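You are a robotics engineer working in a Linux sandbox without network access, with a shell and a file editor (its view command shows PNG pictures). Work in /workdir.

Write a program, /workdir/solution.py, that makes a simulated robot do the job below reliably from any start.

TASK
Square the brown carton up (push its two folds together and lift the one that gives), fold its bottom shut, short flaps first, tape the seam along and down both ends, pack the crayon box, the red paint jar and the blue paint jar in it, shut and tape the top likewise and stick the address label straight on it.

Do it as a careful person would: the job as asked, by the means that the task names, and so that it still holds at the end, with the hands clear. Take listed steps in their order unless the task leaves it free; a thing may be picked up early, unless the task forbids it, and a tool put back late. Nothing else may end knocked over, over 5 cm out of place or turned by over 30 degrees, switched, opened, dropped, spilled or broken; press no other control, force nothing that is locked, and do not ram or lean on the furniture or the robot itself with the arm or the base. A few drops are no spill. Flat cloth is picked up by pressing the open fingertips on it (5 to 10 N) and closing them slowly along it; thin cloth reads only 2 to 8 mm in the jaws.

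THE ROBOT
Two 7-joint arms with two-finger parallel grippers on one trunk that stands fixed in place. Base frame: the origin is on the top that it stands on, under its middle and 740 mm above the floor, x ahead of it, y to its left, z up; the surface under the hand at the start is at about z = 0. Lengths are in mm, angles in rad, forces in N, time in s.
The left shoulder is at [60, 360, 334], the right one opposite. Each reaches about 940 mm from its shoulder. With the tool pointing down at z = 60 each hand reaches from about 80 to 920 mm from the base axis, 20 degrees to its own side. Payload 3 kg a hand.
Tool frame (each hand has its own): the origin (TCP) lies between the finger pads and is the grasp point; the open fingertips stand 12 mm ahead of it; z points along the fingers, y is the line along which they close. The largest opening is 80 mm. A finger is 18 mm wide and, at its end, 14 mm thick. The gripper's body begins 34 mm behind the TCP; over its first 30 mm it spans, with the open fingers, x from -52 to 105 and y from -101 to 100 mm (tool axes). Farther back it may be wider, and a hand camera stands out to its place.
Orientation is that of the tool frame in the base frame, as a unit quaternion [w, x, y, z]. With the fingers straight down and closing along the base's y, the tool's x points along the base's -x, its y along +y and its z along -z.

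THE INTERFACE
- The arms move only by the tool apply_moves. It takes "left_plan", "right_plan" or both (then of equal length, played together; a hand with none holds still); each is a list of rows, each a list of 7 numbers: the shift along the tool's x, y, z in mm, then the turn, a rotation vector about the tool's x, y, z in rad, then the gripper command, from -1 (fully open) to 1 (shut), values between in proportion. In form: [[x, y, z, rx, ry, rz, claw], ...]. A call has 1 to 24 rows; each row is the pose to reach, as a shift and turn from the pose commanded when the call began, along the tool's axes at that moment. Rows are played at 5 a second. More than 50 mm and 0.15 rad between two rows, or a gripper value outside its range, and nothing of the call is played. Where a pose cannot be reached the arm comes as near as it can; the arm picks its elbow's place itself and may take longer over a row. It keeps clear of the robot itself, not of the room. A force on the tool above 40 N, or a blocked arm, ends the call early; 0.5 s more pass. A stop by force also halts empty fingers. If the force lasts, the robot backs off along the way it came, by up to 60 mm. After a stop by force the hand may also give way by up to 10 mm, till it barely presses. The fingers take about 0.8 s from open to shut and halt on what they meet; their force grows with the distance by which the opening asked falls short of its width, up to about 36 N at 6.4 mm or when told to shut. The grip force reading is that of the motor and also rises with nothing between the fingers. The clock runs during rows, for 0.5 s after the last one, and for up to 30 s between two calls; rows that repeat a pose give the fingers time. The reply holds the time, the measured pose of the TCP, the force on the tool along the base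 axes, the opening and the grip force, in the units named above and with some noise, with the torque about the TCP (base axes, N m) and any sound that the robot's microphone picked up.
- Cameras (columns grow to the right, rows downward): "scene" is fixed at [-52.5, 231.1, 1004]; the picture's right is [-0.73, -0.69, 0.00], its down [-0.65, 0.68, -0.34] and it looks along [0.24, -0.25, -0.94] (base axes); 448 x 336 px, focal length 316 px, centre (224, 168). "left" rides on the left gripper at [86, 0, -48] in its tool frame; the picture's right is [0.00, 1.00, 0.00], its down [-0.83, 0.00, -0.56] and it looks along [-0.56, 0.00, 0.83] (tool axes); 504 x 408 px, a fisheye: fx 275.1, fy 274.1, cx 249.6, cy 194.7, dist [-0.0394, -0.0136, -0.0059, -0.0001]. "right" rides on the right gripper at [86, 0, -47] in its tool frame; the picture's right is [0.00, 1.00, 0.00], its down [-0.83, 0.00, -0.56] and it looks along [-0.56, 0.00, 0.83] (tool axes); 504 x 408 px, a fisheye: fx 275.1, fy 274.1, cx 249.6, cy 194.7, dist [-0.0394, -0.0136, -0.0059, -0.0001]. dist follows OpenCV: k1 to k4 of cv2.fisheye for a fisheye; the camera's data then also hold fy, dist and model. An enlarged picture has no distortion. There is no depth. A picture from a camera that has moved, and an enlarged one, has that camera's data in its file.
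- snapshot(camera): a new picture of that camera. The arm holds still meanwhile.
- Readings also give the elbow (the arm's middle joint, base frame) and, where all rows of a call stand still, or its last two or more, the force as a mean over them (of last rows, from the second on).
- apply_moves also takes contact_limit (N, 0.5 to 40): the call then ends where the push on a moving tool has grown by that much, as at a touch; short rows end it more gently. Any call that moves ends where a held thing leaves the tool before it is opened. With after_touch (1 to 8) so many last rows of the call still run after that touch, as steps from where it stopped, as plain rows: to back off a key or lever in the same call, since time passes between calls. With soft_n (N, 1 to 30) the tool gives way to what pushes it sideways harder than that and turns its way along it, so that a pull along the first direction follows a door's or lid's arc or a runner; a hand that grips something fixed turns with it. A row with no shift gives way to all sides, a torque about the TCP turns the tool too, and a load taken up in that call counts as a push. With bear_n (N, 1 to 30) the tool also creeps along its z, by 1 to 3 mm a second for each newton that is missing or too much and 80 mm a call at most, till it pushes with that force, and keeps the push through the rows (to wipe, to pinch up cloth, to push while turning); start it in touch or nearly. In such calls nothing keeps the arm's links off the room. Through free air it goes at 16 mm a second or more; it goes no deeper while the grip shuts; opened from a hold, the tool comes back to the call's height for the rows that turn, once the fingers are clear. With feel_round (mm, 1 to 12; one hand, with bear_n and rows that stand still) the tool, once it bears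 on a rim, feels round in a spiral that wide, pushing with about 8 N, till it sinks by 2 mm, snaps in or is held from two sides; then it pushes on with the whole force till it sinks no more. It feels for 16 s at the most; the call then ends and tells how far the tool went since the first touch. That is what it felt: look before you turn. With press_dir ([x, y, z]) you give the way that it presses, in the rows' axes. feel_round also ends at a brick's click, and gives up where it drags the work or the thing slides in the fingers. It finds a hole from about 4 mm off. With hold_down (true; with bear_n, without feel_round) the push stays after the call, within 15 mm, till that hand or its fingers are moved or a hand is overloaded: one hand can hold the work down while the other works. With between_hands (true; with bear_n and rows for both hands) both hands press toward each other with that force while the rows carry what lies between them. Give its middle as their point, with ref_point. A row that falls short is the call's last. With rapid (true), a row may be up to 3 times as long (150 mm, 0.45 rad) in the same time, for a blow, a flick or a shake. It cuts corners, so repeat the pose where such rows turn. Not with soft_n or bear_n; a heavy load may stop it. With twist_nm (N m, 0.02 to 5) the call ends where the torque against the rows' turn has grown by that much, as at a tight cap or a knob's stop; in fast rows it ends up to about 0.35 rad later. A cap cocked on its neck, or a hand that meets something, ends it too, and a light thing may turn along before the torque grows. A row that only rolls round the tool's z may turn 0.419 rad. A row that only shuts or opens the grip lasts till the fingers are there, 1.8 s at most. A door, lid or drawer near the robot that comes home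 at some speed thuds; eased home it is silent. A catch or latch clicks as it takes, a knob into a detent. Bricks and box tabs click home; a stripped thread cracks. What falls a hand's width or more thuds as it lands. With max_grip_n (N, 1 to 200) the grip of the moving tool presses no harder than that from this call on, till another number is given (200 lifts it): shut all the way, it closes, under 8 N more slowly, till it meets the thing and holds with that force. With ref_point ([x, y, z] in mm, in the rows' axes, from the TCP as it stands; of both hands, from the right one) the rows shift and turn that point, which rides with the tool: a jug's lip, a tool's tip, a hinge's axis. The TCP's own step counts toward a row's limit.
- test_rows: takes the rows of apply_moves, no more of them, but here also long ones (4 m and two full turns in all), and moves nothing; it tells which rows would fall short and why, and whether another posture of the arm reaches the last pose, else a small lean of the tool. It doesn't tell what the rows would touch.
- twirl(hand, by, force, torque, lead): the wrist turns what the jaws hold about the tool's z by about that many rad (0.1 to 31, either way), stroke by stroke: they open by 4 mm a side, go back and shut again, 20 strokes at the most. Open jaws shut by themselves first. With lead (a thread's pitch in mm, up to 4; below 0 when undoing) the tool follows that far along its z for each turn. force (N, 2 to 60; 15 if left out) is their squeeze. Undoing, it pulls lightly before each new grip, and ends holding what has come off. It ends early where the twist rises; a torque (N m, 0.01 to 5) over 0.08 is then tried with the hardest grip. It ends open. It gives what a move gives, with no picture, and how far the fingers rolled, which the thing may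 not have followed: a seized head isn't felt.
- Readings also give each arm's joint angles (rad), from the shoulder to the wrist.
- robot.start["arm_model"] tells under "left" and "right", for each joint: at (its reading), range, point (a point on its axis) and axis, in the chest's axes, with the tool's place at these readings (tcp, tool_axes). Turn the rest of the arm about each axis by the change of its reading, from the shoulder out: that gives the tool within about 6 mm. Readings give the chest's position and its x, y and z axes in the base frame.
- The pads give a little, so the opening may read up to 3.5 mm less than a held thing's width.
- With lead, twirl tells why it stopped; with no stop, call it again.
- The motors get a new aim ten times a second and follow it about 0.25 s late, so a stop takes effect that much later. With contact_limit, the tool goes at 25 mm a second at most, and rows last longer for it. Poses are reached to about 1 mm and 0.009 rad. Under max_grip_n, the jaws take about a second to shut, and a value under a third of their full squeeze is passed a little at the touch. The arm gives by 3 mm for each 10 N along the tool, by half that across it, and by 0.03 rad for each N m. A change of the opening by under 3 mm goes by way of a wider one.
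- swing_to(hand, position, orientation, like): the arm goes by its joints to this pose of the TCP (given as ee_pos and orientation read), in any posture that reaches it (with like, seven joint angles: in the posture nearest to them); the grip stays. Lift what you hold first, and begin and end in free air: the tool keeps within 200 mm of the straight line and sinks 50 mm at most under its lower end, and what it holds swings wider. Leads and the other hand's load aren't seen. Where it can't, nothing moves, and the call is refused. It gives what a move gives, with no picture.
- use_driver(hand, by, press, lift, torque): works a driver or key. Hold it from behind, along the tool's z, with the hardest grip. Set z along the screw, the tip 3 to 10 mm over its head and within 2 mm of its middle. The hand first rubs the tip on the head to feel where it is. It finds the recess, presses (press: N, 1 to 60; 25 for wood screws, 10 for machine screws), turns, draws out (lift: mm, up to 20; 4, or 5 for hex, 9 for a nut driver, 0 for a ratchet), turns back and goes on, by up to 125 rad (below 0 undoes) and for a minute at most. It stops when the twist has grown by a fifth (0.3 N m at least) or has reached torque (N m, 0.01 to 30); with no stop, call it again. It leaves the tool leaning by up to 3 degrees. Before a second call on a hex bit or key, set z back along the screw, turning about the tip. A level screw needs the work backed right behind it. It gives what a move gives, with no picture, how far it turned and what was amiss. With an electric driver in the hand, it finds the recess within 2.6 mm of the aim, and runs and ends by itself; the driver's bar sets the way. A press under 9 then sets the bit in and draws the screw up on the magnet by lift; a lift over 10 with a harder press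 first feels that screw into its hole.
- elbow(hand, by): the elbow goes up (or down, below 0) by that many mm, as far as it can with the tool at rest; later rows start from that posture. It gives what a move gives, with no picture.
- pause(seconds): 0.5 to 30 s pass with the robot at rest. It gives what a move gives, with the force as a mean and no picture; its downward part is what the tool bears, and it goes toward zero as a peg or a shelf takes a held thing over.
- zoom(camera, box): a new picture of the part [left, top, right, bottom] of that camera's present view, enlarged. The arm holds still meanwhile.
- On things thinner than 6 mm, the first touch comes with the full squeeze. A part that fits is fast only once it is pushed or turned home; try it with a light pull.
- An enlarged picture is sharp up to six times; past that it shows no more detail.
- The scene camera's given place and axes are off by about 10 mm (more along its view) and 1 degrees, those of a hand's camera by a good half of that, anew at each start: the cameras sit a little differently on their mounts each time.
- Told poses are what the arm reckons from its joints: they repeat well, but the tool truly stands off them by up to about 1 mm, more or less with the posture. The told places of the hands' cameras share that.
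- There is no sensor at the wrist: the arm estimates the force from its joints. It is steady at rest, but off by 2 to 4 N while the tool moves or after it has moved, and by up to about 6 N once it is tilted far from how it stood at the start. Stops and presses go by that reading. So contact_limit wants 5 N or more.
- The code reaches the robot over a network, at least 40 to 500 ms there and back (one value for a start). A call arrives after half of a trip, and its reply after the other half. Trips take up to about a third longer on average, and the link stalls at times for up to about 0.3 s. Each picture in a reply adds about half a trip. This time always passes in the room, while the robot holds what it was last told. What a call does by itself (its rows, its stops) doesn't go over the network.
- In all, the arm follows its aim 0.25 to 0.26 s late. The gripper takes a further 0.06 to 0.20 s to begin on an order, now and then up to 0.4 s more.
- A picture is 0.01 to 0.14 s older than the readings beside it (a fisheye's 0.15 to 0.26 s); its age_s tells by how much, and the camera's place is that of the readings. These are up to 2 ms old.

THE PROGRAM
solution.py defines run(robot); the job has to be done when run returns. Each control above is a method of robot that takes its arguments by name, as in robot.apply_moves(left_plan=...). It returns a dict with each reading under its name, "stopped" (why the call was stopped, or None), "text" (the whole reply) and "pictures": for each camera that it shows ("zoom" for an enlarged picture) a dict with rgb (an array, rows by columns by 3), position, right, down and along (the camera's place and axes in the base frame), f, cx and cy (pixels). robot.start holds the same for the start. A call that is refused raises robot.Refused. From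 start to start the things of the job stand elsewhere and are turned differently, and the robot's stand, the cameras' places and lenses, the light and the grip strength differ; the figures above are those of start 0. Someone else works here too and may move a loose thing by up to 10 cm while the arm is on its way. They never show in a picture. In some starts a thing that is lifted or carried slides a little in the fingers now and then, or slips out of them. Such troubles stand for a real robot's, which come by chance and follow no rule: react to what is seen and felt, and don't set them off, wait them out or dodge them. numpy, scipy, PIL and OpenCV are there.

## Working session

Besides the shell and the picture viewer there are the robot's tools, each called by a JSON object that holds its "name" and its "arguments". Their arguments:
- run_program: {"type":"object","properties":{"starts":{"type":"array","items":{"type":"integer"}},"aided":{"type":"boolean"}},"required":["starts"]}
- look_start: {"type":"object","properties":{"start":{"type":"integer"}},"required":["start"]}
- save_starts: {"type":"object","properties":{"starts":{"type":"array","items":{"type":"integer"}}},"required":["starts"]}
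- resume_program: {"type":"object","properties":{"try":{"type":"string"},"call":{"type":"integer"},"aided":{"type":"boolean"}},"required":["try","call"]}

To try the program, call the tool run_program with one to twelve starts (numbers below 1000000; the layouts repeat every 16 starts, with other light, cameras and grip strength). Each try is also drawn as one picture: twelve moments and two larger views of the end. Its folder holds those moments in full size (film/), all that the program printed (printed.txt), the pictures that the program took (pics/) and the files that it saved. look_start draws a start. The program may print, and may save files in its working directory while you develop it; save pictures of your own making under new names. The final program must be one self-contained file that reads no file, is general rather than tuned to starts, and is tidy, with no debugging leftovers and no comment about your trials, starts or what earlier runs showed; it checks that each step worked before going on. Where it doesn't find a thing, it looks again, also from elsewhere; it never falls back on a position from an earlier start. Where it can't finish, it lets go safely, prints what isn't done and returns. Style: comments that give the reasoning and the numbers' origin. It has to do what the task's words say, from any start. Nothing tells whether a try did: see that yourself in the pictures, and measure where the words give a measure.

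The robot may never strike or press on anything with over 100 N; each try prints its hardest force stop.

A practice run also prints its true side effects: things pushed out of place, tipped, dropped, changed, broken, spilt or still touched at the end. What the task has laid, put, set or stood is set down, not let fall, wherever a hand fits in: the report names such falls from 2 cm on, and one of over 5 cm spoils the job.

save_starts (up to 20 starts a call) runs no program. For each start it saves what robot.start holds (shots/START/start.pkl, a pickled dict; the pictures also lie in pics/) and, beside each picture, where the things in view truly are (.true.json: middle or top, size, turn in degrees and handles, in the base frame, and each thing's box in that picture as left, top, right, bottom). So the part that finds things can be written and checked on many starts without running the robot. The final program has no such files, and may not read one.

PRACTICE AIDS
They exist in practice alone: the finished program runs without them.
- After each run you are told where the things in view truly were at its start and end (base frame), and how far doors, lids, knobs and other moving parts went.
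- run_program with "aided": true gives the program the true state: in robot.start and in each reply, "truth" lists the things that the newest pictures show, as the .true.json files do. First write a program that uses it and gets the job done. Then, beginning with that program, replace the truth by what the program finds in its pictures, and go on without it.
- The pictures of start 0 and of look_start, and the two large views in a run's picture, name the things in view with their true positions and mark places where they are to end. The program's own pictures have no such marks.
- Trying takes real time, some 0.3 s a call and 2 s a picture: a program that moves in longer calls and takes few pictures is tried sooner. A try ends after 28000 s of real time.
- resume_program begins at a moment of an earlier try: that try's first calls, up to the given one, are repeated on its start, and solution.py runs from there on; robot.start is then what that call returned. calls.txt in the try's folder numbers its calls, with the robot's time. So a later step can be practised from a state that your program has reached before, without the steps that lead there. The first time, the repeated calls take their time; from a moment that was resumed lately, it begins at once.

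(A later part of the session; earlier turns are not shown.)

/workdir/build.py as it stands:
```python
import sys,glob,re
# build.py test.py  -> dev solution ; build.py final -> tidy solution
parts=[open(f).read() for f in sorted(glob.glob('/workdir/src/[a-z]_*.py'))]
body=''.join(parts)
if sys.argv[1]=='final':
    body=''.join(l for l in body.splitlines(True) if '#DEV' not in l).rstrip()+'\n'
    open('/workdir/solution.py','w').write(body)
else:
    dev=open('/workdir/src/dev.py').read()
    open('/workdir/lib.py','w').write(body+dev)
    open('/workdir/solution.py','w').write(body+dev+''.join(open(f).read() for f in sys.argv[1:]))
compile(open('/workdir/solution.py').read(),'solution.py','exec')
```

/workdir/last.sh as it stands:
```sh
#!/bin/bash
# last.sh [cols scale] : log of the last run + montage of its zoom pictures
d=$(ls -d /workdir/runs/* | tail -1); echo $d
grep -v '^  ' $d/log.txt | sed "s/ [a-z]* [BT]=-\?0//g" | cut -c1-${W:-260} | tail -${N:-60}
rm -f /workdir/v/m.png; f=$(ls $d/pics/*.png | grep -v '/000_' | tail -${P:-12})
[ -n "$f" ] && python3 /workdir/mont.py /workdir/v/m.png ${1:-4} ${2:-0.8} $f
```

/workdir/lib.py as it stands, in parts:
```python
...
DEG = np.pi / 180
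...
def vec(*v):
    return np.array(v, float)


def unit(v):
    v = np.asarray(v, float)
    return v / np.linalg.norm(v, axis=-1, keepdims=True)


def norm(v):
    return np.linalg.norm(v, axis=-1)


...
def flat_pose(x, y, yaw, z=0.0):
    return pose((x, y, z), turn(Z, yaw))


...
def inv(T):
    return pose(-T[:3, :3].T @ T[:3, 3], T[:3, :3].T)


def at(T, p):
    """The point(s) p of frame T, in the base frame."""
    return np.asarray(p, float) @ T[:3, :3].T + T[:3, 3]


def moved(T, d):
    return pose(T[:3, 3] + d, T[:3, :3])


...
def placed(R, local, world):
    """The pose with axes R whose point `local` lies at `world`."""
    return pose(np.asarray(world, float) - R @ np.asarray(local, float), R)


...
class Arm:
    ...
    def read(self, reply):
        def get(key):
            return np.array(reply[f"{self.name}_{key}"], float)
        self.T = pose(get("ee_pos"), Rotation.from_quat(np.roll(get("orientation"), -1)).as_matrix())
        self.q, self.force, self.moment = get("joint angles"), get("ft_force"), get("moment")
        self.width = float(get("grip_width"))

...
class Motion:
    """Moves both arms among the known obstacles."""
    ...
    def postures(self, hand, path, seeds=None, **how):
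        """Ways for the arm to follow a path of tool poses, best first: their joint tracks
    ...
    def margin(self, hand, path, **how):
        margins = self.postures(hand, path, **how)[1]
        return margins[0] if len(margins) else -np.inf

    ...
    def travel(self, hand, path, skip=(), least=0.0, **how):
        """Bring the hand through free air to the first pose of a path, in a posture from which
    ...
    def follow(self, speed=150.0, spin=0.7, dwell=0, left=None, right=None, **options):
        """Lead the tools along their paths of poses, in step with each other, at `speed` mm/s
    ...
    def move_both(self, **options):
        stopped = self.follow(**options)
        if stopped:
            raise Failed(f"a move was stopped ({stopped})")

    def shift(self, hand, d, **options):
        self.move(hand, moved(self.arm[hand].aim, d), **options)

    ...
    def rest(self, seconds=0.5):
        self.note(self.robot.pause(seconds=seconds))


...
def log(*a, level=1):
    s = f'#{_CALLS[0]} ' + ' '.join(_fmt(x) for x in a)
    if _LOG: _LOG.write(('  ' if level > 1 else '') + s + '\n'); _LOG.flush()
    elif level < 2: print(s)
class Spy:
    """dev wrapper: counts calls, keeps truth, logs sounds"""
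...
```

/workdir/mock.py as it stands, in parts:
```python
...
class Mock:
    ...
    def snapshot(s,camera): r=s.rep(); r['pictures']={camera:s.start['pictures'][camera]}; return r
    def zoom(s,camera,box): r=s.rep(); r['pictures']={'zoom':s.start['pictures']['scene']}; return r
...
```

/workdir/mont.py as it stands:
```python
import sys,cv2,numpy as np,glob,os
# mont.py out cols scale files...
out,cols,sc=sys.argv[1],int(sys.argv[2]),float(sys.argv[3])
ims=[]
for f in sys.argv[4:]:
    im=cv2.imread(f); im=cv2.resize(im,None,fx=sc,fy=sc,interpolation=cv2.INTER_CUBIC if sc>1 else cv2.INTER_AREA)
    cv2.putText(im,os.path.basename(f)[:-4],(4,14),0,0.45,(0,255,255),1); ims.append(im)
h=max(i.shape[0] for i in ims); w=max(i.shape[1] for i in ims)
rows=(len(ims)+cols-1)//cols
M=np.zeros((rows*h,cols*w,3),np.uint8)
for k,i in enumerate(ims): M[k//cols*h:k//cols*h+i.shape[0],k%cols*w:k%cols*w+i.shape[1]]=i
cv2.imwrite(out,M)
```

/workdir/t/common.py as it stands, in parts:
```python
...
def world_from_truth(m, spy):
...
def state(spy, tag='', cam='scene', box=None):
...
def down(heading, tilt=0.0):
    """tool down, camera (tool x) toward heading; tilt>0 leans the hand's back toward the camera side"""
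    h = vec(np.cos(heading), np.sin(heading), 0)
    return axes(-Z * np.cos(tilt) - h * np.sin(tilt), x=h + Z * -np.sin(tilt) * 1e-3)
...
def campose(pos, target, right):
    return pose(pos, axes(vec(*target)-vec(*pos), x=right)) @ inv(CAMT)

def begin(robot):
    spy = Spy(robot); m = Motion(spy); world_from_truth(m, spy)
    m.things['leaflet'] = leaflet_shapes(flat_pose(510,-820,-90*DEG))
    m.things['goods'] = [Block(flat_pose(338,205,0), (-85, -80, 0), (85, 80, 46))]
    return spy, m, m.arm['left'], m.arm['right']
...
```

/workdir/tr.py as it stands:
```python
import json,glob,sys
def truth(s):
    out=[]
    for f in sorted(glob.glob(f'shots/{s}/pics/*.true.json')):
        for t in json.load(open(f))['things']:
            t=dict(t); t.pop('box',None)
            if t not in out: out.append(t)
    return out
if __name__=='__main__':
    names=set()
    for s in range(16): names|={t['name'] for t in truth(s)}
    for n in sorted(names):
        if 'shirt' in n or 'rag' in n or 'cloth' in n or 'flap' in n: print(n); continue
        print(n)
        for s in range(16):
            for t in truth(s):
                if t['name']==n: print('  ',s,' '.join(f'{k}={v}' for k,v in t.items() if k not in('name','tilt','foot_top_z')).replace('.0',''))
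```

```bash
cd /workdir && cat > t/e6.py <<'E'
def run(robot):
    spy,m,L,R=begin(robot)
    G = flat_pose(478, -135, -91*DEG)
    def lp(x, h, tilt): return G @ placed(down(np.pi, tilt*DEG), (-9,0,12.4), (x,0,h))
    def rp(x, h, tilt): return G @ placed(down(np.pi, -tilt*DEG), (9,0,12.4), (x,0,h))
    m.move_both(left=[lp(-106,5,7)], right=[rp(246,8,10)], speed=50)
    for hl,tl in ((3,7),(4,11),(5,14),(6,17),(7,20)):
        out=[]
        for hr,tr in ((6,15),(7.5,20),(9,20),(10.5,20),(12,20)):
            m.follow(left=[lp(-106,hl+2,tl),lp(-106,hl,tl), lp(-100,hl,tl),lp(-94,hl,tl),lp(-94,hl,tl)], right=[rp(246,hr+2,tr),rp(246,hr,tr), rp(240,hr,tr), rp(234,hr,tr), rp(233,hr+14,tr)], speed=30)
            F=(L.force[1]-R.force[1])/2
            r=spy.zoom(camera='scene',box=box); t=spy.truth
            out.append(f"[{at(L.T,(-9,0,12.4))[2]:.1f} {at(R.T,(9,0,12.4))[2]-14:.1f} F{F:.0f} z{L.force[2]:.0f} a{t['brown carton left wall']['now']:.0f}]")
            m.follow(left=[lp(-94,hl,tl),lp(-106,hl,tl)], right=[rp(234,hr,tr),rp(246,hr,tr)], speed=40)
        log(hl,tl,*out)
E
python3 build.py t/common.py t/e6.py
```

```text
(no output)
```

{"name": "resume_program", "arguments": {"try": "013_start14", "call": 29, "aided": true}}

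```text
start 14: the program ran to its end; ended at 152 s after 76 calls; force stops 0; side effects: none; picture: runs/016_start14/film.png
truly, at the start (base frame, mm): crayon box middle [337.0, 247.0, 17.0], turned -176.0 degrees; brown carton inside top [68.0, -165.0, 74.0], turned -90.0 degrees; paint jar middle [384.0, 161.0, 26.0], turned -179.0 degrees; paint jar middle [294.0, 159.0, 26.0], turned -179.0 degrees; address label middle [22.0, 165.0, 75.0], turned -90.0 degrees; carton leaflet middle [510.0, -165.0, 133.0], turned -90.0 degrees; goods board middle [338.0, 205.0, 3.0], turned -179.0 degrees; purple painting shirt middle [370.0, 541.0, 6.0], its own corners (two of the hem, then the upper outer ends) [[203.0, 310.0, 8.0], [536.0, 310.0, 3.0], [622.0, 655.0, 3.0], [118.0, 655.0, 8.0]], the middle of its top edge [370.0, 744.0, 6.0], 100% lying open; orange painting shirt middle [330.0, 541.0, 2.0], its own corners (two of the hem, then the upper outer ends) [[163.0, 310.0, 2.0], [497.0, 310.0, 2.0], [582.0, 656.0, 2.0], [78.0, 656.0, 3.0]], the middle of its top edge [330.0, 744.0, 2.0], 100% lying open
truly, at the end (base frame, mm): brown carton middle [479.0, -129.0, 2.0], turned -91.0 degrees; crayon box middle [337.0, 247.0, 17.0], turned -176.0 degrees; brown carton inside top [437.0, -128.0, 74.0], turned -91.0 degrees; paint jar middle [384.0, 161.0, 26.0], turned -179.0 degrees; paint jar middle [294.0, 159.0, 26.0], turned -179.0 degrees; address label middle [22.0, 165.0, 75.0], turned -90.0 degrees; brown carton left wall middle [479.0, -99.0, 8.0], turned to 2.0 degrees (shut 90.0, open 0.0); brown carton left bottom flap middle [400.0, -97.0, 8.0], turned to 0.0 degrees (shut 90.0, open 0.0); brown carton left top flap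 middle [559.0, -100.0, 8.0], turned to 0.1 degrees (shut 90.0, open 0.0); brown carton back wall middle [476.0, -269.0, 11.0], turned to 178.0 degrees (shut 90.0, open 0.0); brown carton front bottom flap middle [395.0, -127.0, 2.0], turned to 0.2 degrees (shut 90.0, open 0.0); brown carton front top flap middle [563.0, -130.0, 2.0], turned to 0.2 degrees (shut 90.0, open 0.0); brown carton back bottom flap middle [393.0, -267.0, 11.0], turned to 0.0 degrees (shut 90.0, open 0.0); brown carton back top flap middle [560.0, -270.0, 11.0], turned to 0.0 degrees (shut 90.0, open 0.0); goods board middle [338.0, 205.0, 3.0], turned -179.0 degrees; red tape gun middle [170.0, -515.0, 29.0], turned 10.0 degrees
truly, parts that move: brown carton left wall turns from 90 (shut) to 0 (open) degrees: 2 at the start, 2 to 8.3 on the way, 2 at the end; brown carton back wall turns from 90 (shut) to 0 (open) degrees: 178 at the start, 171.8 to 178 on the way, 178 at the end; brown carton left bottom flap turns from 90 (shut) to 0 (open) degrees: 0 at the start, 0 to 0 on the way, 0 at the end; brown carton left top flap turns from 90 (shut) to 0 (open) degrees: 0.3 at the start, 0.1 to 0.3 on the way, 0.1 at the end; brown carton back top flap turns from 90 (shut) to 0 (open) degrees: 0 at the start, 0 to 0 on the way, 0 at the end; brown carton front bottom flap turns from 90 (shut) to 0 (open) degrees: 0 at the start, 0 to 0.2 on the way, 0.2 at the end; brown carton front top flap turns from 90 (shut) to 0 (open) degrees: 0.1 at the start, 0.1 to 0.2 on the way, 0.2 at the end; brown carton back bottom flap turns from 90 (shut) to 0 (open) degrees: 0 at the start, 0 to 0 on the way, 0 at the end
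```

```bash
cd /workdir && W=230 ./last.sh 6 0.6
```

```text
/workdir/runs/016_start14
#16 3 7 [3.6 6.3 F14 z2 a2] [3.5 8.2 F14 z1 a2] [3.4 9.9 F12 z4 a8] [3.7 11.4 F12 z2 a2] [3.7 11.5 F1 z-1 a2]
#31 4 11 [4.0 6.0 F12 z-0 a2] [3.6 8.3 F13 z1 a2] [3.8 9.5 F11 z0 a8] [4.0 11.0 F14 z0 a2] [4.7 11.7 F0 z-1 a2]
#46 5 14 [4.3 6.3 F13 z-3 a2] [4.4 8.3 F14 z-1 a2] [4.4 9.4 F12 z-2 a8] [4.3 10.9 F13 z-1 a2] [4.4 11.9 F12 z-2 a2]
#61 6 17 [8.5 6.5 F7 z3 a2] [8.9 7.6 F8 z3 a2] [8.4 9.0 F8 z4 a2] [8.5 10.4 F8 z3 a2] [8.5 12.3 F6 z3 a2]
#76 7 20 [9.1 6.6 F8 z3 a2] [9.4 7.4 F8 z1 a2] [9.3 8.9 F8 z2 a2] [9.1 10.2 F8 z2 a2] [9.5 11.6 F7 z2 a2]
```

```bash
cd /workdir
cat > t/e5.py <<'E'
def run(robot):
    spy,m,L,R=begin(robot)
    G = flat_pose(478, -135, -91*DEG)
    def lp(x, h, tilt): return G @ placed(down(np.pi, tilt*DEG), (-9,0,12.4), (x,0,h+18*np.sin(tilt*DEG)))
    def rp(x, h, tilt): return G @ placed(down(np.pi, -tilt*DEG), (9,0,12.4), (x,0,h))
    L.aim=lp(-100,.8,7)
    f0=L.force[1]-R.force[1]
    def rep(tag): log(tag,'F',(L.force[1]-R.force[1]-f0)/2, L.force[2],R.force[2], at(inv(G)@L.T,(-9,0,12.4))[::2], at(inv(G)@R.T,(9,0,12.4))[::2])
    def at_angle(a,c):
        r=a*DEG; s=np.clip((a-45)/35,0,1); u=np.clip((a-8)/20,0,1)
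        return lp(-100-4*np.sin(r)+c, 0.6+6*s, 10+20*s), rp(100+140*np.cos(r)+3*np.sin(r)-c, 4+140*np.sin(r)-4*u, 18-23*np.clip((a-8)/40,0,1))
    a0,c0=2,0
    for a1,c1 in ((2,0),(2,12),(8,12),(14,10),(20,8),(40,6),(60,5),(80,5)):
        ps=[at_angle(a,c) for a,c in zip(np.linspace(a0,a1,4)[1:],np.linspace(c0,c1,4)[1:])]; a0,c0=a1,c1
        st=m.follow(left=[p[0] for p in ps], right=[p[1] for p in ps], speed=50); rep((a1,c1,st))
        if a1>2: state(spy, a1, box=box)
        if st: return
    for a1 in (72,64,56,45):
        st=m.follow(right=[at_angle(a1,0)[1]], speed=50); rep((a1,st))
        state(spy, a1, box=box)
    m.rest(10); state(spy,'later',box=box)
E
python3 build.py t/common.py t/e5.py
```

```text
(no output)
```

{"name": "resume_program", "arguments": {"try": "013_start14", "call": 29, "aided": true}}

```text
start 14: the program ran to its end; ended at 84 s after 24 calls; force stops 0; side effects: parcel right is still touched; parcel back is still touched; parcel left is still touched; picture: runs/017_start14/film.png
truly, at the start (base frame, mm): crayon box middle [337.0, 247.0, 17.0], turned -176.0 degrees; brown carton inside top [68.0, -165.0, 74.0], turned -90.0 degrees; paint jar middle [384.0, 161.0, 26.0], turned -179.0 degrees; paint jar middle [294.0, 159.0, 26.0], turned -179.0 degrees; address label middle [22.0, 165.0, 75.0], turned -90.0 degrees; carton leaflet middle [510.0, -165.0, 133.0], turned -90.0 degrees; goods board middle [338.0, 205.0, 3.0], turned -179.0 degrees; purple painting shirt middle [370.0, 541.0, 6.0], its own corners (two of the hem, then the upper outer ends) [[203.0, 310.0, 8.0], [536.0, 310.0, 3.0], [622.0, 655.0, 3.0], [118.0, 655.0, 8.0]], the middle of its top edge [370.0, 744.0, 6.0], 100%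 lying open; orange painting shirt middle [330.0, 541.0, 2.0], its own corners (two of the hem, then the upper outer ends) [[163.0, 310.0, 2.0], [497.0, 310.0, 2.0], [582.0, 656.0, 2.0], [78.0, 656.0, 3.0]], the middle of its top edge [330.0, 744.0, 2.0], 100% lying open
truly, at the end (base frame, mm): brown carton middle [477.0, -135.0, 8.0], turned -91.0 degrees; crayon box middle [337.0, 247.0, 17.0], turned -176.0 degrees; brown carton inside top [435.0, -138.0, 79.0], turned -91.0 degrees; paint jar middle [384.0, 161.0, 26.0], turned -179.0 degrees; paint jar middle [294.0, 159.0, 26.0], turned -179.0 degrees; address label middle [22.0, 165.0, 75.0], turned -90.0 degrees; brown carton left wall middle [478.0, -84.0, 65.0], turned to 47.0 degrees (shut 90.0, open 0.0); brown carton back wall middle [475.0, -236.0, 108.0], turned to 133.0 degrees (shut 90.0, open 0.0); brown carton left top flap middle [558.0, -86.0, 65.0], turned to 0.3 degrees (shut 90.0, open 0.0); brown carton left bottom flap middle [398.0, -83.0, 65.0], turned to 0.0 degrees (shut 90.0, open 0.0); brown carton right bottom flap middle [395.0, -285.0, 50.0], turned to -0.0 degrees (shut 90.0, open 0.0); brown carton back top flap middle [559.0, -238.0, 108.0], turned to 0.0 degrees (shut 90.0, open 0.0); brown carton back bottom flap middle [392.0, -235.0, 108.0], turned to 0.0 degrees (shut 90.0, open 0.0); brown carton front top flap middle [561.0, -136.0, 8.0], turned to 0.1 degrees (shut 90.0, open 0.0); brown carton front bottom flap middle [393.0, -133.0, 8.0], turned to 0.0 degrees (shut 90.0, open 0.0); goods board middle [338.0, 205.0, 3.0], turned -179.0 degrees
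truly, parts that move: brown carton left wall turns from 90 (shut) to 0 (open) degrees: 2 at the start, 2 to 84.3 on the way, 47 at the end; brown carton back wall turns from 90 (shut) to 0 (open) degrees: 178 at the start, 95.7 to 178 on the way, 133 at the end; brown carton left bottom flap turns from 90 (shut) to 0 (open) degrees: 0 at the start, 0 to 0 on the way, 0 at the end; brown carton left top flap turns from 90 (shut) to 0 (open) degrees: 0.3 at the start, 0.3 to 0.3 on the way, 0.3 at the end; brown carton back top flap turns from 90 (shut) to 0 (open) degrees: 0 at the start, 0 to 0 on the way, 0 at the end; brown carton front bottom flap turns from 90 (shut) to 0 (open) degrees: 0 at the start, 0 to 0 on the way, 0 at the end; brown carton front top flap turns from 90 (shut) to 0 (open) degrees: 0.1 at the start, 0.1 to 0.1 on the way, 0.1 at the end; brown carton back bottom flap turns from 90 (shut) to 0 (open) degrees: 0 at the start, 0 to 0 on the way, 0 at the end
```

```bash
cd /workdir && W=230 ./last.sh 6 0.6
```

```text
/workdir/runs/017_start14
#1 (2 0 None) F -1.25 -0.20 0.90 [-100.4 3.45] [240.4 8.85]
#2 (2 12 None) F 24.5 6.00 2.00 [-99.0 3.61] [238.9 10.0]
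#3 (8 12 None) F 23.0 5.20 4.70 [-99.0 3.61] [237.3 25.4]
#4 STATE 8 back wall=171 brown carton [478.0, -135.0, 2.0] yaw -91.0 tilt 0; left wall=9
#5 (14 10 None) F 18.2 3.40 4.00 [-99.2 3.64] [234.7 38.0]
#6 STATE 14 back wall=166 brown carton [478.0, -135.0, 2.0] yaw -91.0 tilt 0; left wall=14
#7 (20 8 None) F 14.8 2.40 6.40 [-99.5 3.55] [230.6 51.4]
#8 STATE 20 back wall=160 brown carton [478.0, -135.0, 2.0] yaw -91.0 tilt 0; left wall=20
#9 (40 6 None) F 8.55 -1.00 7.10 [-101.0 3.19] [207.0 92.1]
#10 STATE 40 back wall=141 brown carton [478.0, -134.0, 2.0] yaw -91.0 tilt 0; left wall=39
#11 (60 5 None) F 5.65 -2.50 8.70 [-101.4 8.14] [169.4 124.2]
#12 STATE 60 back wall=118 brown carton [478.0, -134.0, 5.0] yaw -91.0 tilt 2; left wall=62
#13 (80 5 None) F 4.30 -4.60 10.7 [-100.5 15.5] [122.6 141.4]
#14 STATE 80 back wall=96 brown carton [478.0, -135.0, 8.0] yaw -91.0 tilt 4; left wall=84
#15 (72 None) F 1.05 -3.80 7.80 [-100.2 15.6] [146.3 135.4]
#16 STATE 72 back wall=106 brown carton [478.0, -135.0, 8.0] yaw -91.0 tilt 4; left wall=74
#17 (64 None) F 1.65 -3.50 7.10 [-99.9 15.5] [164.5 127.5]
#18 STATE 64 back wall=114 brown carton [478.0, -135.0, 8.0] yaw -91.0 tilt 4; left wall=66
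#19 (56 None) F 2.90 -3.30 6.40 [-99.7 15.6] [181.3 117.1]
#20 STATE 56 back wall=122 brown carton [477.0, -135.0, 8.0] yaw -91.0 tilt 4; left wall=58
#21 (45 None) F 0.65 -3.00 3.90 [-99.4 15.7] [201.4 99.6]
#22 STATE 45 back wall=133 brown carton [477.0, -135.0, 8.0] yaw -91.0 tilt 3; left wall=47
#24 STATE later back wall=133 brown carton [477.0, -135.0, 8.0] yaw -91.0 tilt 3; left wall=47
```

```bash
cd /workdir && tail -3 runs/017_start14/calls.txt; head -3 runs/017_start14/calls.txt; cat > t/e7.py <<'E'
def run(robot):
    spy,m,L,R=begin(robot)
    G = flat_pose(478, -135, -91*DEG)
    m.shift('right', vec(0,-50,0), speed=40)
    state(spy,'released',box=box)
    m.rest(20); state(spy,'later',box=box)
    m.shift('right', vec(0,-20,100))
    m.shift('left', vec(0,30,50))
    m.travel('left',[campose((180,-100,200),(478,-170,60),-Y)])
    state(spy,'look',cam='left')
E
python3 build.py t/common.py t/e7.py
```

```text
51 73.1 s zoom
52 83.9 s pause
53 84.1 s zoom
1 1.2 s apply_moves
2 2.5 s apply_moves
3 5.6 s swing_to
```

{"name": "resume_program", "arguments": {"try": "017_start14", "call": 53, "aided": true}}

```text
start 14: the program crashed; ended at 110 s after 6 calls; force stops 0; side effects: none; picture: runs/018_start14/film.png
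truly, at the start (base frame, mm): crayon box middle [337.0, 247.0, 17.0], turned -176.0 degrees; brown carton inside top [68.0, -165.0, 74.0], turned -90.0 degrees; paint jar middle [384.0, 161.0, 26.0], turned -179.0 degrees; paint jar middle [294.0, 159.0, 26.0], turned -179.0 degrees; address label middle [22.0, 165.0, 75.0], turned -90.0 degrees; carton leaflet middle [510.0, -165.0, 133.0], turned -90.0 degrees; goods board middle [338.0, 205.0, 3.0], turned -179.0 degrees; purple painting shirt middle [370.0, 541.0, 6.0], its own corners (two of the hem, then the upper outer ends) [[203.0, 310.0, 8.0], [536.0, 310.0, 3.0], [622.0, 655.0, 3.0], [118.0, 655.0, 8.0]], the middle of its top edge [370.0, 744.0, 6.0], 100% lying open; orange painting shirt middle [330.0, 541.0, 2.0], its own corners (two of the hem, then the upper outer ends) [[163.0, 310.0, 2.0], [497.0, 310.0, 2.0], [582.0, 656.0, 2.0], [78.0, 656.0, 3.0]], the middle of its top edge [330.0, 744.0, 2.0], 100% lying open
truly, at the end (base frame, mm): brown carton middle [477.0, -137.0, 2.0], turned -91.0 degrees; crayon box middle [337.0, 247.0, 17.0], turned -176.0 degrees; brown carton inside top [435.0, -137.0, 74.0], turned -91.0 degrees; paint jar middle [384.0, 161.0, 26.0], turned -179.0 degrees; paint jar middle [294.0, 159.0, 26.0], turned -179.0 degrees; address label middle [22.0, 165.0, 75.0], turned -90.0 degrees; brown carton left wall middle [478.0, -96.0, 42.0], turned to 31.8 degrees (shut 90.0, open 0.0); brown carton left top flap middle [558.0, -97.0, 42.0], turned to 0.3 degrees (shut 90.0, open 0.0); brown carton left bottom flap middle [398.0, -95.0, 42.0], turned to 0.0 degrees (shut 90.0, open 0.0); brown carton front top flap middle [561.0, -139.0, 2.0], turned to 0.1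 degrees (shut 90.0, open 0.0); brown carton front bottom flap middle [393.0, -136.0, 2.0], turned to 0.1 degrees (shut 90.0, open 0.0); brown carton back wall middle [475.0, -256.0, 80.0], turned to 148.2 degrees (shut 90.0, open 0.0); brown carton back top flap middle [559.0, -258.0, 80.0], turned to 0.0 degrees (shut 90.0, open 0.0); brown carton right top flap middle [554.0, -299.0, 39.0], turned to 0.0 degrees (shut 90.0, open 0.0); brown carton back bottom flap middle [391.0, -255.0, 80.0], turned to 0.0 degrees (shut 90.0, open 0.0); brown carton right bottom flap middle [395.0, -297.0, 39.0], turned to -0.0 degrees (shut 90.0, open 0.0)
truly, parts that move: brown carton left wall turns from 90 (shut) to 0 (open) degrees: 2 at the start, 2 to 84.3 on the way, 31.8 at the end; brown carton back wall turns from 90 (shut) to 0 (open) degrees: 178 at the start, 95.7 to 178 on the way, 148.2 at the end; brown carton left bottom flap turns from 90 (shut) to 0 (open) degrees: 0 at the start, 0 to 0 on the way, 0 at the end; brown carton left top flap turns from 90 (shut) to 0 (open) degrees: 0.3 at the start, 0.3 to 0.3 on the way, 0.3 at the end; brown carton back top flap turns from 90 (shut) to 0 (open) degrees: 0 at the start, 0 to 0 on the way, 0 at the end; brown carton front bottom flap turns from 90 (shut) to 0 (open) degrees: 0 at the start, 0 to 0.1 on the way, 0.1 at the end; brown carton front top flap turns from 90 (shut) to 0 (open) degrees: 0.1 at the start, 0.1 to 0.1 on the way, 0.1 at the end; brown carton back bottom flap turns from 90 (shut) to 0 (open) degrees: 0 at the start, 0 to 0 on the way, 0 at the end
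Traceback (most recent call last):
  File "solution.py", line 579, in run
    m.travel('left',[campose((180,-100,200),(478,-170,60),-Y)])
    ~~~~~~~~^^^^^^^^^^^^^^^^^^^^^^^^^^^^^^^^^^^^^^^^^^^^^^^^^^^
  File "solution.py", line 420, in travel
    raise Failed(f"the {hand} hand found no way to {np.round(path[0][:3, 3])}")
<run_path>.Failed: the left hand found no way to [ 239. -118.  123.]
```

```bash
cd /workdir && W=230 ./last.sh 3 1
```

```text
/workdir/runs/018_start14
#2 STATE released back wall=148 brown carton [477.0, -137.0, 2.0] yaw -91.0 tilt 0; left wall=32
#4 STATE later back wall=148 brown carton [477.0, -137.0, 2.0] yaw -91.0 tilt 0; left wall=32
#6 travel left [239.2 -118.3 123.4] margins [-21.9 -21.9 -21.9]
#6 travel left [239.2 -118.3 123.4] margins [-21.9 -21.9 -21.9]
#6 travel left [239.2 -118.3 123.4] margins [-21.9 -21.9 -21.9]
#6 travel left [239.2 -118.3 123.4] margins [-21.9 -21.9 -21.9]
#6 travel left [239.2 -118.3 123.4] margins [-21.9 -21.9 -21.9]
#6 travel left [239.2 -118.3 123.4] margins [-21.9 -21.9 -21.9]
```

View /workdir/v/m.png

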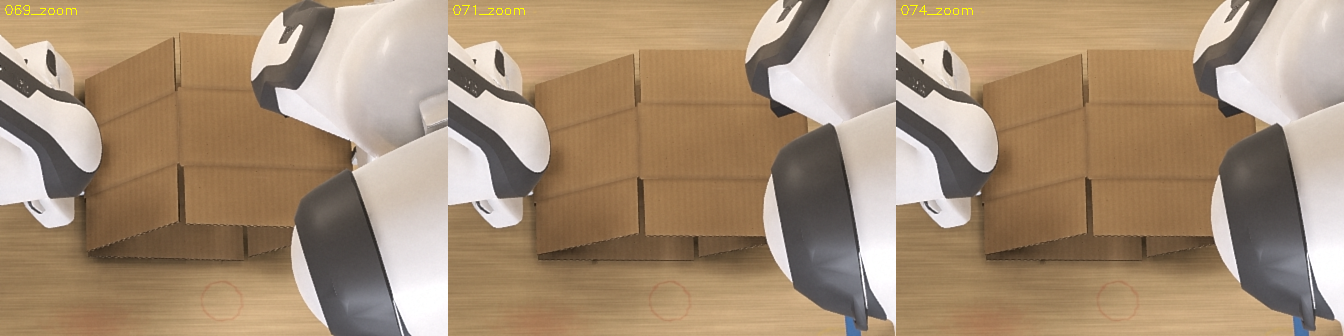

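```bash
cd /workdir && cat > t/e7.py <<'E'
def run(robot):
    spy,m,L,R=begin(robot)
    G = flat_pose(478, -135, -91*DEG)
    def lp(x, h, tilt): return G @ placed(down(np.pi, tilt*DEG), (-9,0,12.4), (x,0,h))
    def rp(x, h, tilt): return G @ placed(down(np.pi, -tilt*DEG), (9,0,12.4), (x,0,h))
    def rep(tag): log(tag,'F',(L.force-R.force)[1:]/2, at(inv(G)@L.T,(-9,0,12.4))[::2], at(inv(G)@R.T,(9,0,12.4))[::2])
    def at_angle(a,c):
        psi=np.interp(a,[0,40,80,150],[0,40,72,72]); phi=a-psi
        A=vec(100,4)+200*vec(-np.cos(phi*DEG),np.sin(phi*DEG)); B=vec(100,4)+140*vec(np.cos(psi*DEG),np.sin(psi*DEG))
        d=unit(B-A)*c
        return lp(*(A+d+(-3,-1)), np.interp(a,[40,80],[10,24])), rp(*(B-d+(3,-4)), np.interp(a,[40,80,140],[0,0,48]))
    a0,c0=40,6
    for a1,c1 in ((60,4),(80,3),(95,3),(110,3),(72,0),(64,0),(56,0),(50,0)):
        ps=[at_angle(a,c) for a,c in zip(np.linspace(a0,a1,6)[1:],np.linspace(c0,c1,6)[1:])]; a0,c0=a1,c1
        st=m.follow(left=[p[0] for p in ps], right=[p[1] for p in ps], speed=50); rep((a1,c1,st))
        state(spy, a1, box=box)
        if st: return
E
python3 build.py t/common.py t/e7.py
```

```text
(no output)
```

{"name": "resume_program", "arguments": {"try": "017_start14", "call": 39, "aided": true}}

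```text
start 14: the program ran to its end; ended at 83 s after 16 calls; force stops 0; side effects: parcel right is still touched; parcel left is still touched; picture: runs/019_start14/film.png
truly, at the start (base frame, mm): crayon box middle [337.0, 247.0, 17.0], turned -176.0 degrees; brown carton inside top [68.0, -165.0, 74.0], turned -90.0 degrees; paint jar middle [384.0, 161.0, 26.0], turned -179.0 degrees; paint jar middle [294.0, 159.0, 26.0], turned -179.0 degrees; address label middle [22.0, 165.0, 75.0], turned -90.0 degrees; carton leaflet middle [510.0, -165.0, 133.0], turned -90.0 degrees; goods board middle [338.0, 205.0, 3.0], turned -179.0 degrees; purple painting shirt middle [370.0, 541.0, 6.0], its own corners (two of the hem, then the upper outer ends) [[203.0, 310.0, 8.0], [536.0, 310.0, 3.0], [622.0, 655.0, 3.0], [118.0, 655.0, 8.0]], the middle of its top edge [370.0, 744.0, 6.0], 100% lying open; orange painting shirt middle [330.0, 541.0, 2.0], its own corners (two of the hem, then the upper outer ends) [[163.0, 310.0, 2.0], [497.0, 310.0, 2.0], [582.0, 656.0, 2.0], [78.0, 656.0, 3.0]], the middle of its top edge [330.0, 744.0, 2.0], 100% lying open
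truly, at the end (base frame, mm): brown carton middle [477.0, -134.0, 7.0], turned -91.0 degrees; crayon box middle [337.0, 247.0, 17.0], turned -176.0 degrees; brown carton inside top [435.0, -137.0, 78.0], turned -91.0 degrees; paint jar middle [384.0, 161.0, 26.0], turned -179.0 degrees; paint jar middle [294.0, 159.0, 26.0], turned -179.0 degrees; address label middle [22.0, 165.0, 75.0], turned -90.0 degrees; brown carton left wall middle [478.0, -80.0, 66.0], turned to 49.4 degrees (shut 90.0, open 0.0); brown carton left top flap middle [558.0, -82.0, 66.0], turned to 0.3 degrees (shut 90.0, open 0.0); brown carton back wall middle [476.0, -230.0, 112.0], turned to 130.6 degrees (shut 90.0, open 0.0); brown carton left bottom flap middle [398.0, -79.0, 66.0], turned to 0.0 degrees (shut 90.0, open 0.0); brown carton right bottom flap middle [395.0, -282.0, 53.0], turned to -0.0 degrees (shut 90.0, open 0.0); brown carton back top flap middle [559.0, -231.0, 112.0], turned to 0.0 degrees (shut 90.0, open 0.0); brown carton back bottom flap middle [392.0, -229.0, 112.0], turned to 0.0 degrees (shut 90.0, open 0.0); brown carton front top flap middle [561.0, -135.0, 7.0], turned to 0.1 degrees (shut 90.0, open 0.0); brown carton front bottom flap middle [393.0, -132.0, 7.0], turned to 0.1 degrees (shut 90.0, open 0.0); goods board middle [338.0, 205.0, 3.0], turned -179.0 degrees
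truly, parts that move: brown carton left wall turns from 90 (shut) to 0 (open) degrees: 2 at the start, 2 to 111.9 on the way, 49.4 at the end; brown carton back wall turns from 90 (shut) to 0 (open) degrees: 178 at the start, 68.1 to 178 on the way, 130.6 at the end; brown carton left bottom flap turns from 90 (shut) to 0 (open) degrees: 0 at the start, 0 to 0 on the way, 0 at the end; brown carton left top flap turns from 90 (shut) to 0 (open) degrees: 0.3 at the start, 0.3 to 0.3 on the way, 0.3 at the end; brown carton back top flap turns from 90 (shut) to 0 (open) degrees: 0 at the start, 0 to 0 on the way, 0 at the end; brown carton front bottom flap turns from 90 (shut) to 0 (open) degrees: 0 at the start, 0 to 0.1 on the way, 0.1 at the end; brown carton front top flap turns from 90 (shut) to 0 (open) degrees: 0.1 at the start, 0.1 to 0.1 on the way, 0.1 at the end; brown carton back bottom flap turns from 90 (shut) to 0 (open) degrees: 0 at the start, 0 to 0 on the way, 0 at the end
```

```bash
cd /workdir && W=230 ./last.sh 4 .8
```

```text
/workdir/runs/019_start14
#1 (60 4 None) F [13.4 -9.40] [-100.8 17.9] [178.4 118.3]
#2 STATE 60 back wall=120 brown carton [478.0, -134.0, 9.0] yaw -91.0 tilt 4; left wall=60
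#3 (80 3 None) F [10.2 -10.9] [-98.3 32.7] [141.8 136.4]
#4 STATE 80 back wall=99 brown carton [477.0, -136.0, 17.0] yaw -91.0 tilt 9; left wall=81
#5 (95 3 None) F [5.65 -12.3] [-82.4 82.9] [142.0 136.5]
#6 STATE 95 back wall=83 brown carton [478.0, -144.0, 42.0] yaw -90.0 tilt 24; left wall=97
#7 (110 3 None) F [4.75 -10.0] [-55.3 127.7] [142.7 135.8]
#8 STATE 110 back wall=68 brown carton [478.0, -157.0, 65.0] yaw -90.0 tilt 39; left wall=112 right wall=112
#9 (72 0 None) F [5.45 -7.40] [-99.7 26.0] [158.7 129.7]
#10 STATE 72 back wall=108 brown carton [478.0, -134.0, 14.0] yaw -91.0 tilt 7; left wall=72
#11 (64 0 None) F [4.40 -4.95] [-100.2 21.0] [172.3 122.2]
#12 STATE 64 back wall=116 brown carton [477.0, -134.0, 12.0] yaw -91.0 tilt 6; left wall=64
#13 (56 0 None) F [6.05 -4.80] [-101.0 14.3] [185.6 112.4]
#14 STATE 56 back wall=124 brown carton [477.0, -134.0, 9.0] yaw -91.0 tilt 4; left wall=56
#15 (50 0 None) F [6.20 -4.40] [-101.0 10.6] [194.6 104.7]
#16 STATE 50 back wall=131 brown carton [477.0, -134.0, 7.0] yaw -91.0 tilt 3; left wall=49
```

```bash
cd /workdir && python3 - <<'E'
s=open('t/e7.py').read()
s=s.replace("((60,4),(80,3),(95,3),(110,3),(72,0),(64,0),(56,0),(50,0))","((60,3),(80,2),(110,2),(120,2),(130,2),(140,2),(120,0),(100,-1),(90,-2),(80,-2))")
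s+='''    m.move_both(right=[moved(R.aim,vec(0,-80,0))], left=[moved(L.aim,vec(0,5,-15))], speed=40)
    state(spy,'released',box=box)
'''
open('t/e7.py','w').write(s)
E
python3 build.py t/common.py t/e7.py
```

```text
(no output)
```

{"name": "resume_program", "arguments": {"try": "017_start14", "call": 39, "aided": true}}

```text
start 14: the program ran to its end; ended at 90 s after 22 calls; force stops 0; side effects: none; picture: runs/020_start14/film.png
truly, at the start (base frame, mm): crayon box middle [337.0, 247.0, 17.0], turned -176.0 degrees; brown carton inside top [68.0, -165.0, 74.0], turned -90.0 degrees; paint jar middle [384.0, 161.0, 26.0], turned -179.0 degrees; paint jar middle [294.0, 159.0, 26.0], turned -179.0 degrees; address label middle [22.0, 165.0, 75.0], turned -90.0 degrees; carton leaflet middle [510.0, -165.0, 133.0], turned -90.0 degrees; goods board middle [338.0, 205.0, 3.0], turned -179.0 degrees; purple painting shirt middle [370.0, 541.0, 6.0], its own corners (two of the hem, then the upper outer ends) [[203.0, 310.0, 8.0], [536.0, 310.0, 3.0], [622.0, 655.0, 3.0], [118.0, 655.0, 8.0]], the middle of its top edge [370.0, 744.0, 6.0], 100% lying open; orange painting shirt middle [330.0, 541.0, 2.0], its own corners (two of the hem, then the upper outer ends) [[163.0, 310.0, 2.0], [497.0, 310.0, 2.0], [582.0, 656.0, 2.0], [78.0, 656.0, 3.0]], the middle of its top edge [330.0, 744.0, 2.0], 100% lying open
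truly, at the end (base frame, mm): brown carton middle [477.0, -138.0, 2.0], turned -91.0 degrees; crayon box middle [337.0, 247.0, 17.0], turned -176.0 degrees; paint jar middle [384.0, 161.0, 26.0], turned -179.0 degrees; paint jar middle [294.0, 159.0, 26.0], turned -179.0 degrees; address label middle [22.0, 165.0, 75.0], turned -90.0 degrees; brown carton left wall middle [479.0, -53.0, 72.0], turned to 76.2 degrees (shut 90.0, open 0.0); brown carton left bottom flap middle [399.0, -51.0, 72.0], turned to 0.0 degrees (shut 90.0, open 0.0); brown carton left top flap middle [559.0, -55.0, 72.0], turned to 0.3 degrees (shut 90.0, open 0.0); brown carton right wall middle [474.0, -257.0, 71.0], turned to 76.2 degrees (shut 90.0, open 0.0); brown carton front bottom flap middle [393.0, -137.0, 2.0], turned to 0.1 degrees (shut 90.0, open 0.0); brown carton front top flap middle [561.0, -140.0, 2.0], turned to 0.1 degrees (shut 90.0, open 0.0); brown carton right top flap middle [554.0, -258.0, 71.0], turned to 0.0 degrees (shut 90.0, open 0.0); brown carton right bottom flap middle [395.0, -255.0, 71.0], turned to -0.0 degrees (shut 90.0, open 0.0); brown carton back wall middle [476.0, -171.0, 141.0], turned to 103.8 degrees (shut 90.0, open 0.0); brown carton back bottom flap middle [392.0, -170.0, 141.0], turned to 0.0 degrees (shut 90.0, open 0.0); brown carton back top flap middle [560.0, -173.0, 141.0], turned to 0.0 degrees (shut 90.0, open 0.0)
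truly, parts that move: brown carton left wall turns from 90 (shut) to 0 (open) degrees: 39.3 at the start, 39.3 to 135.1 on the way, 76.2 at the end; brown carton left top flap turns from 90 (shut) to 0 (open) degrees: 0.3 at the start, 0.3 to 0.3 on the way, 0.3 at the end; brown carton back wall turns from 90 (shut) to 0 (open) degrees: 140.7 at the start, 45 to 140.7 on the way, 103.8 at the end; brown carton left bottom flap turns from 90 (shut) to 0 (open) degrees: 0 at the start, 0 to 0 on the way, 0 at the end; brown carton right bottom flap turns from 90 (shut) to 0 (open) degrees: -0 at the start, -0 to -0 on the way, -0 at the end; brown carton back top flap turns from 90 (shut) to 0 (open) degrees: 0 at the start, 0 to 0 on the way, 0 at the end; brown carton back bottom flap turns from 90 (shut) to 0 (open) degrees: 0 at the start, 0 to 0 on the way, 0 at the end; brown carton front top flap turns from 90 (shut) to 0 (open) degrees: 0.1 at the start, 0.1 to 0.1 on the way, 0.1 at the end
```

```bash
cd /workdir && W=230 ./last.sh 4 .8
```

```text
/workdir/runs/020_start14
#1 (60 3 None) F [12.6 -7.80] [-100.8 17.5] [179.1 117.8]
#2 STATE 60 back wall=121 brown carton [477.0, -134.0, 9.0] yaw -91.0 tilt 4; left wall=59
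#3 (80 2 None) F [8.45 -10.5] [-98.6 31.9] [142.9 136.0]
#4 STATE 80 back wall=100 brown carton [477.0, -136.0, 16.0] yaw -91.0 tilt 9; left wall=80
#5 (110 2 None) F [4.85 -9.90] [-55.5 127.4] [143.7 135.5]
#6 STATE 110 back wall=69 brown carton [477.0, -157.0, 65.0] yaw -90.0 tilt 39; left wall=111 right wall=111
#7 (120 2 None) F [4.10 -7.50] [-31.5 153.0] [142.5 135.3]
#8 STATE 120 back wall=58 brown carton [477.0, -168.0, 77.0] yaw -90.0 tilt 50; left wall=122 right wall=122
#9 (130 2 None) F [2.05 -6.70] [-3.71 173.5] [142.2 135.3]
#10 STATE 130 back wall=48 brown carton [476.0, -182.0, 87.0] yaw -90.0 tilt 60; left wall=132 right wall=132
#11 (140 2 None) F [18.5 5.75] [20.6 192.5] [149.1 131.2]
#12 STATE 140 back wall=45 brown carton [477.0, -188.0, 98.0] yaw -92.0 tilt 70; left wall=135 right wall=135
#13 (120 0 None) F [4.25 1.55] [-35.0 156.4] [143.2 132.4]
#14 STATE 120 back wall=60 brown carton [477.0, -162.0, 79.0] yaw -91.0 tilt 51; left wall=120 right wall=120
#15 (100 -1 None) F [5.70 -1.30] [-79.6 99.4] [145.1 133.5]
#16 STATE 100 back wall=81 brown carton [478.0, -142.0, 50.0] yaw -91.0 tilt 29; left wall=99 right wall=99
#17 (90 -2 None) F [3.25 -4.00] [-92.7 65.8] [145.5 134.1]
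#18 STATE 90 back wall=91 brown carton [477.0, -137.0, 34.0] yaw -91.0 tilt 19; left wall=89
#19 (80 -2 None) F [3.25 -5.45] [-100.3 31.0] [145.1 134.9]
#20 STATE 80 back wall=101 brown carton [477.0, -133.0, 17.0] yaw -91.0 tilt 9; left wall=79
#22 STATE released back wall=104 brown carton [477.0, -138.0, 2.0] yaw -91.0 tilt 0; left wall=76 right wall=76
```

```bash
cd /workdir
cat > t/e8.py <<'E'
def run(robot):
    spy = Spy(robot); m = Motion(spy); world_from_truth(m, spy)
    L, R = m.arm['left'], m.arm['right']
    def look(hand,pos,target,zoom=None):
        best=None
        for h in range(0,360,30):
            T=campose(pos,target,(np.cos(h*DEG),np.sin(h*DEG),0))
            tr,mg=m.postures(hand,[T])
            if len(tr):
                sc=min(mg[0],25)-2*norm(tr[0,0]-m.arm[hand].q)
                if best is None or sc>best[0]: best=(sc,T)
        go(hand,best[1],zoom)
    def go(hand,T,zoom=None):
        m.travel(hand,[T]); m.rest(); spy.snapshot(camera=hand)
        if zoom: spy.zoom(camera=hand,box=[250-zoom,195-zoom,250+zoom,195+zoom])
    d=lambda a:(np.cos(a*DEG),np.sin(a*DEG),0)
    m.move_both(left=[moved(L.aim, Z*60)], right=[moved(R.aim, Z*60)])
    for pos,tg,a in (((400,180,330),(330,100,0),90),((300,0,330),(300,20,0),150),((330,120,260),(300,60,0),210),((420,60,330),(280,60,0),30)):
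        go('left',campose(pos,tg,d(a)))
    look('left',(60,60,260),(22,165,75),70)
    go('left',campose((400,300,330),(400,300,0),d(90)))
    for pos,tg,a in (((400,-500,340),(330,-560,0),90),((300,-700,330),(300,-650,0),30),((420,-600,260),(330,-600,0),-30),((380,-640,330),(300,-520,0),150)):
        go('right',campose(pos,tg,d(a)))
    look('right',(305,-525,190),(295,-515,50),60)
    look('right',(400,-500,150),(295,-515,30),70)
    look('right',(330,-420,170),(295,-515,30),70)
    look('right',(300,-640,150),(280,-515,30),70)
    look('right',(150,-680,220),(90,-545,30),110)
    look('right',(40,-700,150),(90,-545,30),130)
    look('right',(200,-600,260),(140,-530,30),150)
E
python3 build.py t/common.py t/e8.py && python3 mock.py 14 | tail -20 | cut -c1-200
```

```text
#11 travel left [407.2 22.6 239.8] margins [-31.9 -31.9 -31.9]
#11 travel left [407.2 22.6 239.8] margins [-31.9 -31.9 -31.9]
#11 travel left [407.2 22.6 239.8] margins [-31.9 -31.9 -31.9]
#11 travel left [407.2 22.6 239.8] margins [-31.9 -31.9 -31.9]
#11 travel left [407.2 22.6 239.8] margins [-31.9 -31.9 -31.9]
#11 travel left [407.2 22.6 239.8] margins [-31.9 -31.9 -31.9]Traceback (most recent call last):
  File "/workdir/mock.py", line 35, in <module>
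    g['run'](m); print('mock ok',m.t,'s',m.n,'calls')
    ~~~~~~~~^^^
  File "/workdir/solution.py", line 589, in run
    go('left',campose(pos,tg,d(a)))
    ~~^^^^^^^^^^^^^^^^^^^^^^^^^^^^^
  File "/workdir/solution.py", line 584, in go
    m.travel(hand,[T]); m.rest(); spy.snapshot(camera=hand)
    ~~~~~~~~^^^^^^^^^^
  File "/workdir/solution.py", line 420, in travel
    raise Failed(f"the {hand} hand found no way to {np.round(path[0][:3, 3])}")
<run_path>.Failed: the left hand found no way to [407.  23. 240.]
```

```bash
cd /workdir && python3 - <<'E'
s=open('t/e8.py').read()
s=s.replace("        m.travel(hand,[T]); m.rest()","        if m.margin(hand,[T])<5: return log('skip',T[:3,3])\n        m.travel(hand,[T]); m.rest()").replace("((420,60,330),(280,60,0),30)","((400,140,400),(280,60,0),30)")
open('t/e8.py','w').write(s)
E
python3 build.py t/common.py t/e8.py && python3 mock.py 14 | tail -20 | cut -c1-200
```

```text
mock ok 49.9 s 70 calls
```

{"name": "run_program", "arguments": {"starts": [14], "aided": true}}

```text
start 14: the program ran to its end; ended at 83 s after 70 calls; force stops 0; side effects: none; picture: runs/021_start14/film.png
truly, at the start (base frame, mm): crayon box middle [337.0, 247.0, 17.0], turned -176.0 degrees; brown carton inside top [68.0, -165.0, 74.0], turned -90.0 degrees; paint jar middle [384.0, 161.0, 26.0], turned -179.0 degrees; paint jar middle [294.0, 159.0, 26.0], turned -179.0 degrees; address label middle [22.0, 165.0, 75.0], turned -90.0 degrees; carton leaflet middle [510.0, -165.0, 133.0], turned -90.0 degrees; goods board middle [338.0, 205.0, 3.0], turned -179.0 degrees; purple painting shirt middle [370.0, 541.0, 6.0], its own corners (two of the hem, then the upper outer ends) [[203.0, 310.0, 8.0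], [536.0, 310.0, 3.0], [622.0, 655.0, 3.0], [118.0, 655.0, 8.0]], the middle of its top edge [370.0, 744.0, 6.0], 100% lying open; orange painting shirt middle [330.0, 541.0, 2.0], its own corners (two of the hem, then the upper outer ends) [[163.0, 310.0, 2.0], [497.0, 310.0, 2.0], [582.0, 656.0, 2.0], [78.0, 656.0, 3.0]], the middle of its top edge [330.0, 744.0, 2.0], 100% lying open
truly, at the end (base frame, mm): brown carton middle [111.0, -165.0, 2.0], turned -90.0 degrees; crayon box middle [337.0, 247.0, 17.0], turned -176.0 degrees; brown carton inside top [68.0, -165.0, 74.0], turned -90.0 degrees; paint jar middle [384.0, 161.0, 26.0], turned -179.0 degrees; paint jar middle [294.0, 159.0, 26.0], turned -179.0 degrees; address label middle [22.0, 165.0, 75.0], turned -90.0 degrees; red tape gun middle [170.0, -515.0, 29.0], turned 10.0 degrees; goods board middle [338.0, 205.0, 3.0], turned -179.0 degrees; brown carton right top flap middle [190.0, -335.0, 4.0], turned to -0.0 degrees (shut 90.0, open 0.0); brown carton right wall middle [111.0, -335.0, 4.0], turned to 2.0 degrees (shut 90.0, open 0.0); purple painting shirt middle [370.0, 541.0, 6.0], its own corners (two of the hem, then the upper outer ends) [[203.0, 310.0, 8.0], [536.0, 310.0, 3.0], [622.0, 655.0, 3.0], [118.0, 655.0, 8.0]], the middle of its top edge [370.0, 744.0, 6.0], 100% lying open; brown carton back top flap middle [194.0, -305.0, 11.0], turned to 0.0 degrees (shut 90.0, open 0.0); brown carton back wall middle [111.0, -305.0, 11.0], turned to 178.0 degrees (shut 90.0, open 0.0); orange painting shirt middle [330.0, 541.0, 2.0], its own corners (two of the hem, then the upper outer ends) [[163.0, 310.0, 2.0], [497.0, 310.0, 2.0], [582.0, 656.0, 2.0], [78.0, 656.0, 3.0]], the middle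 of its top edge [330.0, 744.0, 2.0], 100% lying open; brown carton back bottom flap middle [27.0, -305.0, 11.0], turned to 0.0 degrees (shut 90.0, open 0.0)
truly, parts that move: brown carton left top flap turns from 90 (shut) to 0 (open) degrees: 0 at the start, 0 to 0 on the way, 0 at the end; brown carton front top flap turns from 90 (shut) to 0 (open) degrees: 0 at the start, 0 to 0 on the way, 0 at the end; brown carton left wall turns from 90 (shut) to 0 (open) degrees: 2 at the start, 2 to 2 on the way, 2 at the end; brown carton left bottom flap turns from 90 (shut) to 0 (open) degrees: 0 at the start, 0 to 0 on the way, 0 at the end; brown carton front bottom flap turns from 90 (shut) to 0 (open) degrees: 0 at the start, 0 to 0 on the way, 0 at the end; brown carton back top flap turns from 90 (shut) to 0 (open) degrees: 0 at the start, 0 to 0 on the way, 0 at the end; brown carton back wall turns from 90 (shut) to 0 (open) degrees: 178 at the start, 178 to 178 on the way, 178 at the end; brown carton back bottom flap turns from 90 (shut) to 0 (open) degrees: 0 at the start, 0 to 0 on the way, 0 at the end
```

```bash
cd /workdir && P=30 ./last.sh 6 .62
```

```text
/workdir/runs/021_start14
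#23 swing left [444.3 298.6 242.2] q [0.39 0.01 -0.27 2.27 0.07 1.46 0.09] off 0.31 None
#67 swing right [157.1 -612.7 172.5] q [-1.53 -0.05 0.17 2.61 0.24 1.37 0.67] off 0.18 None
```

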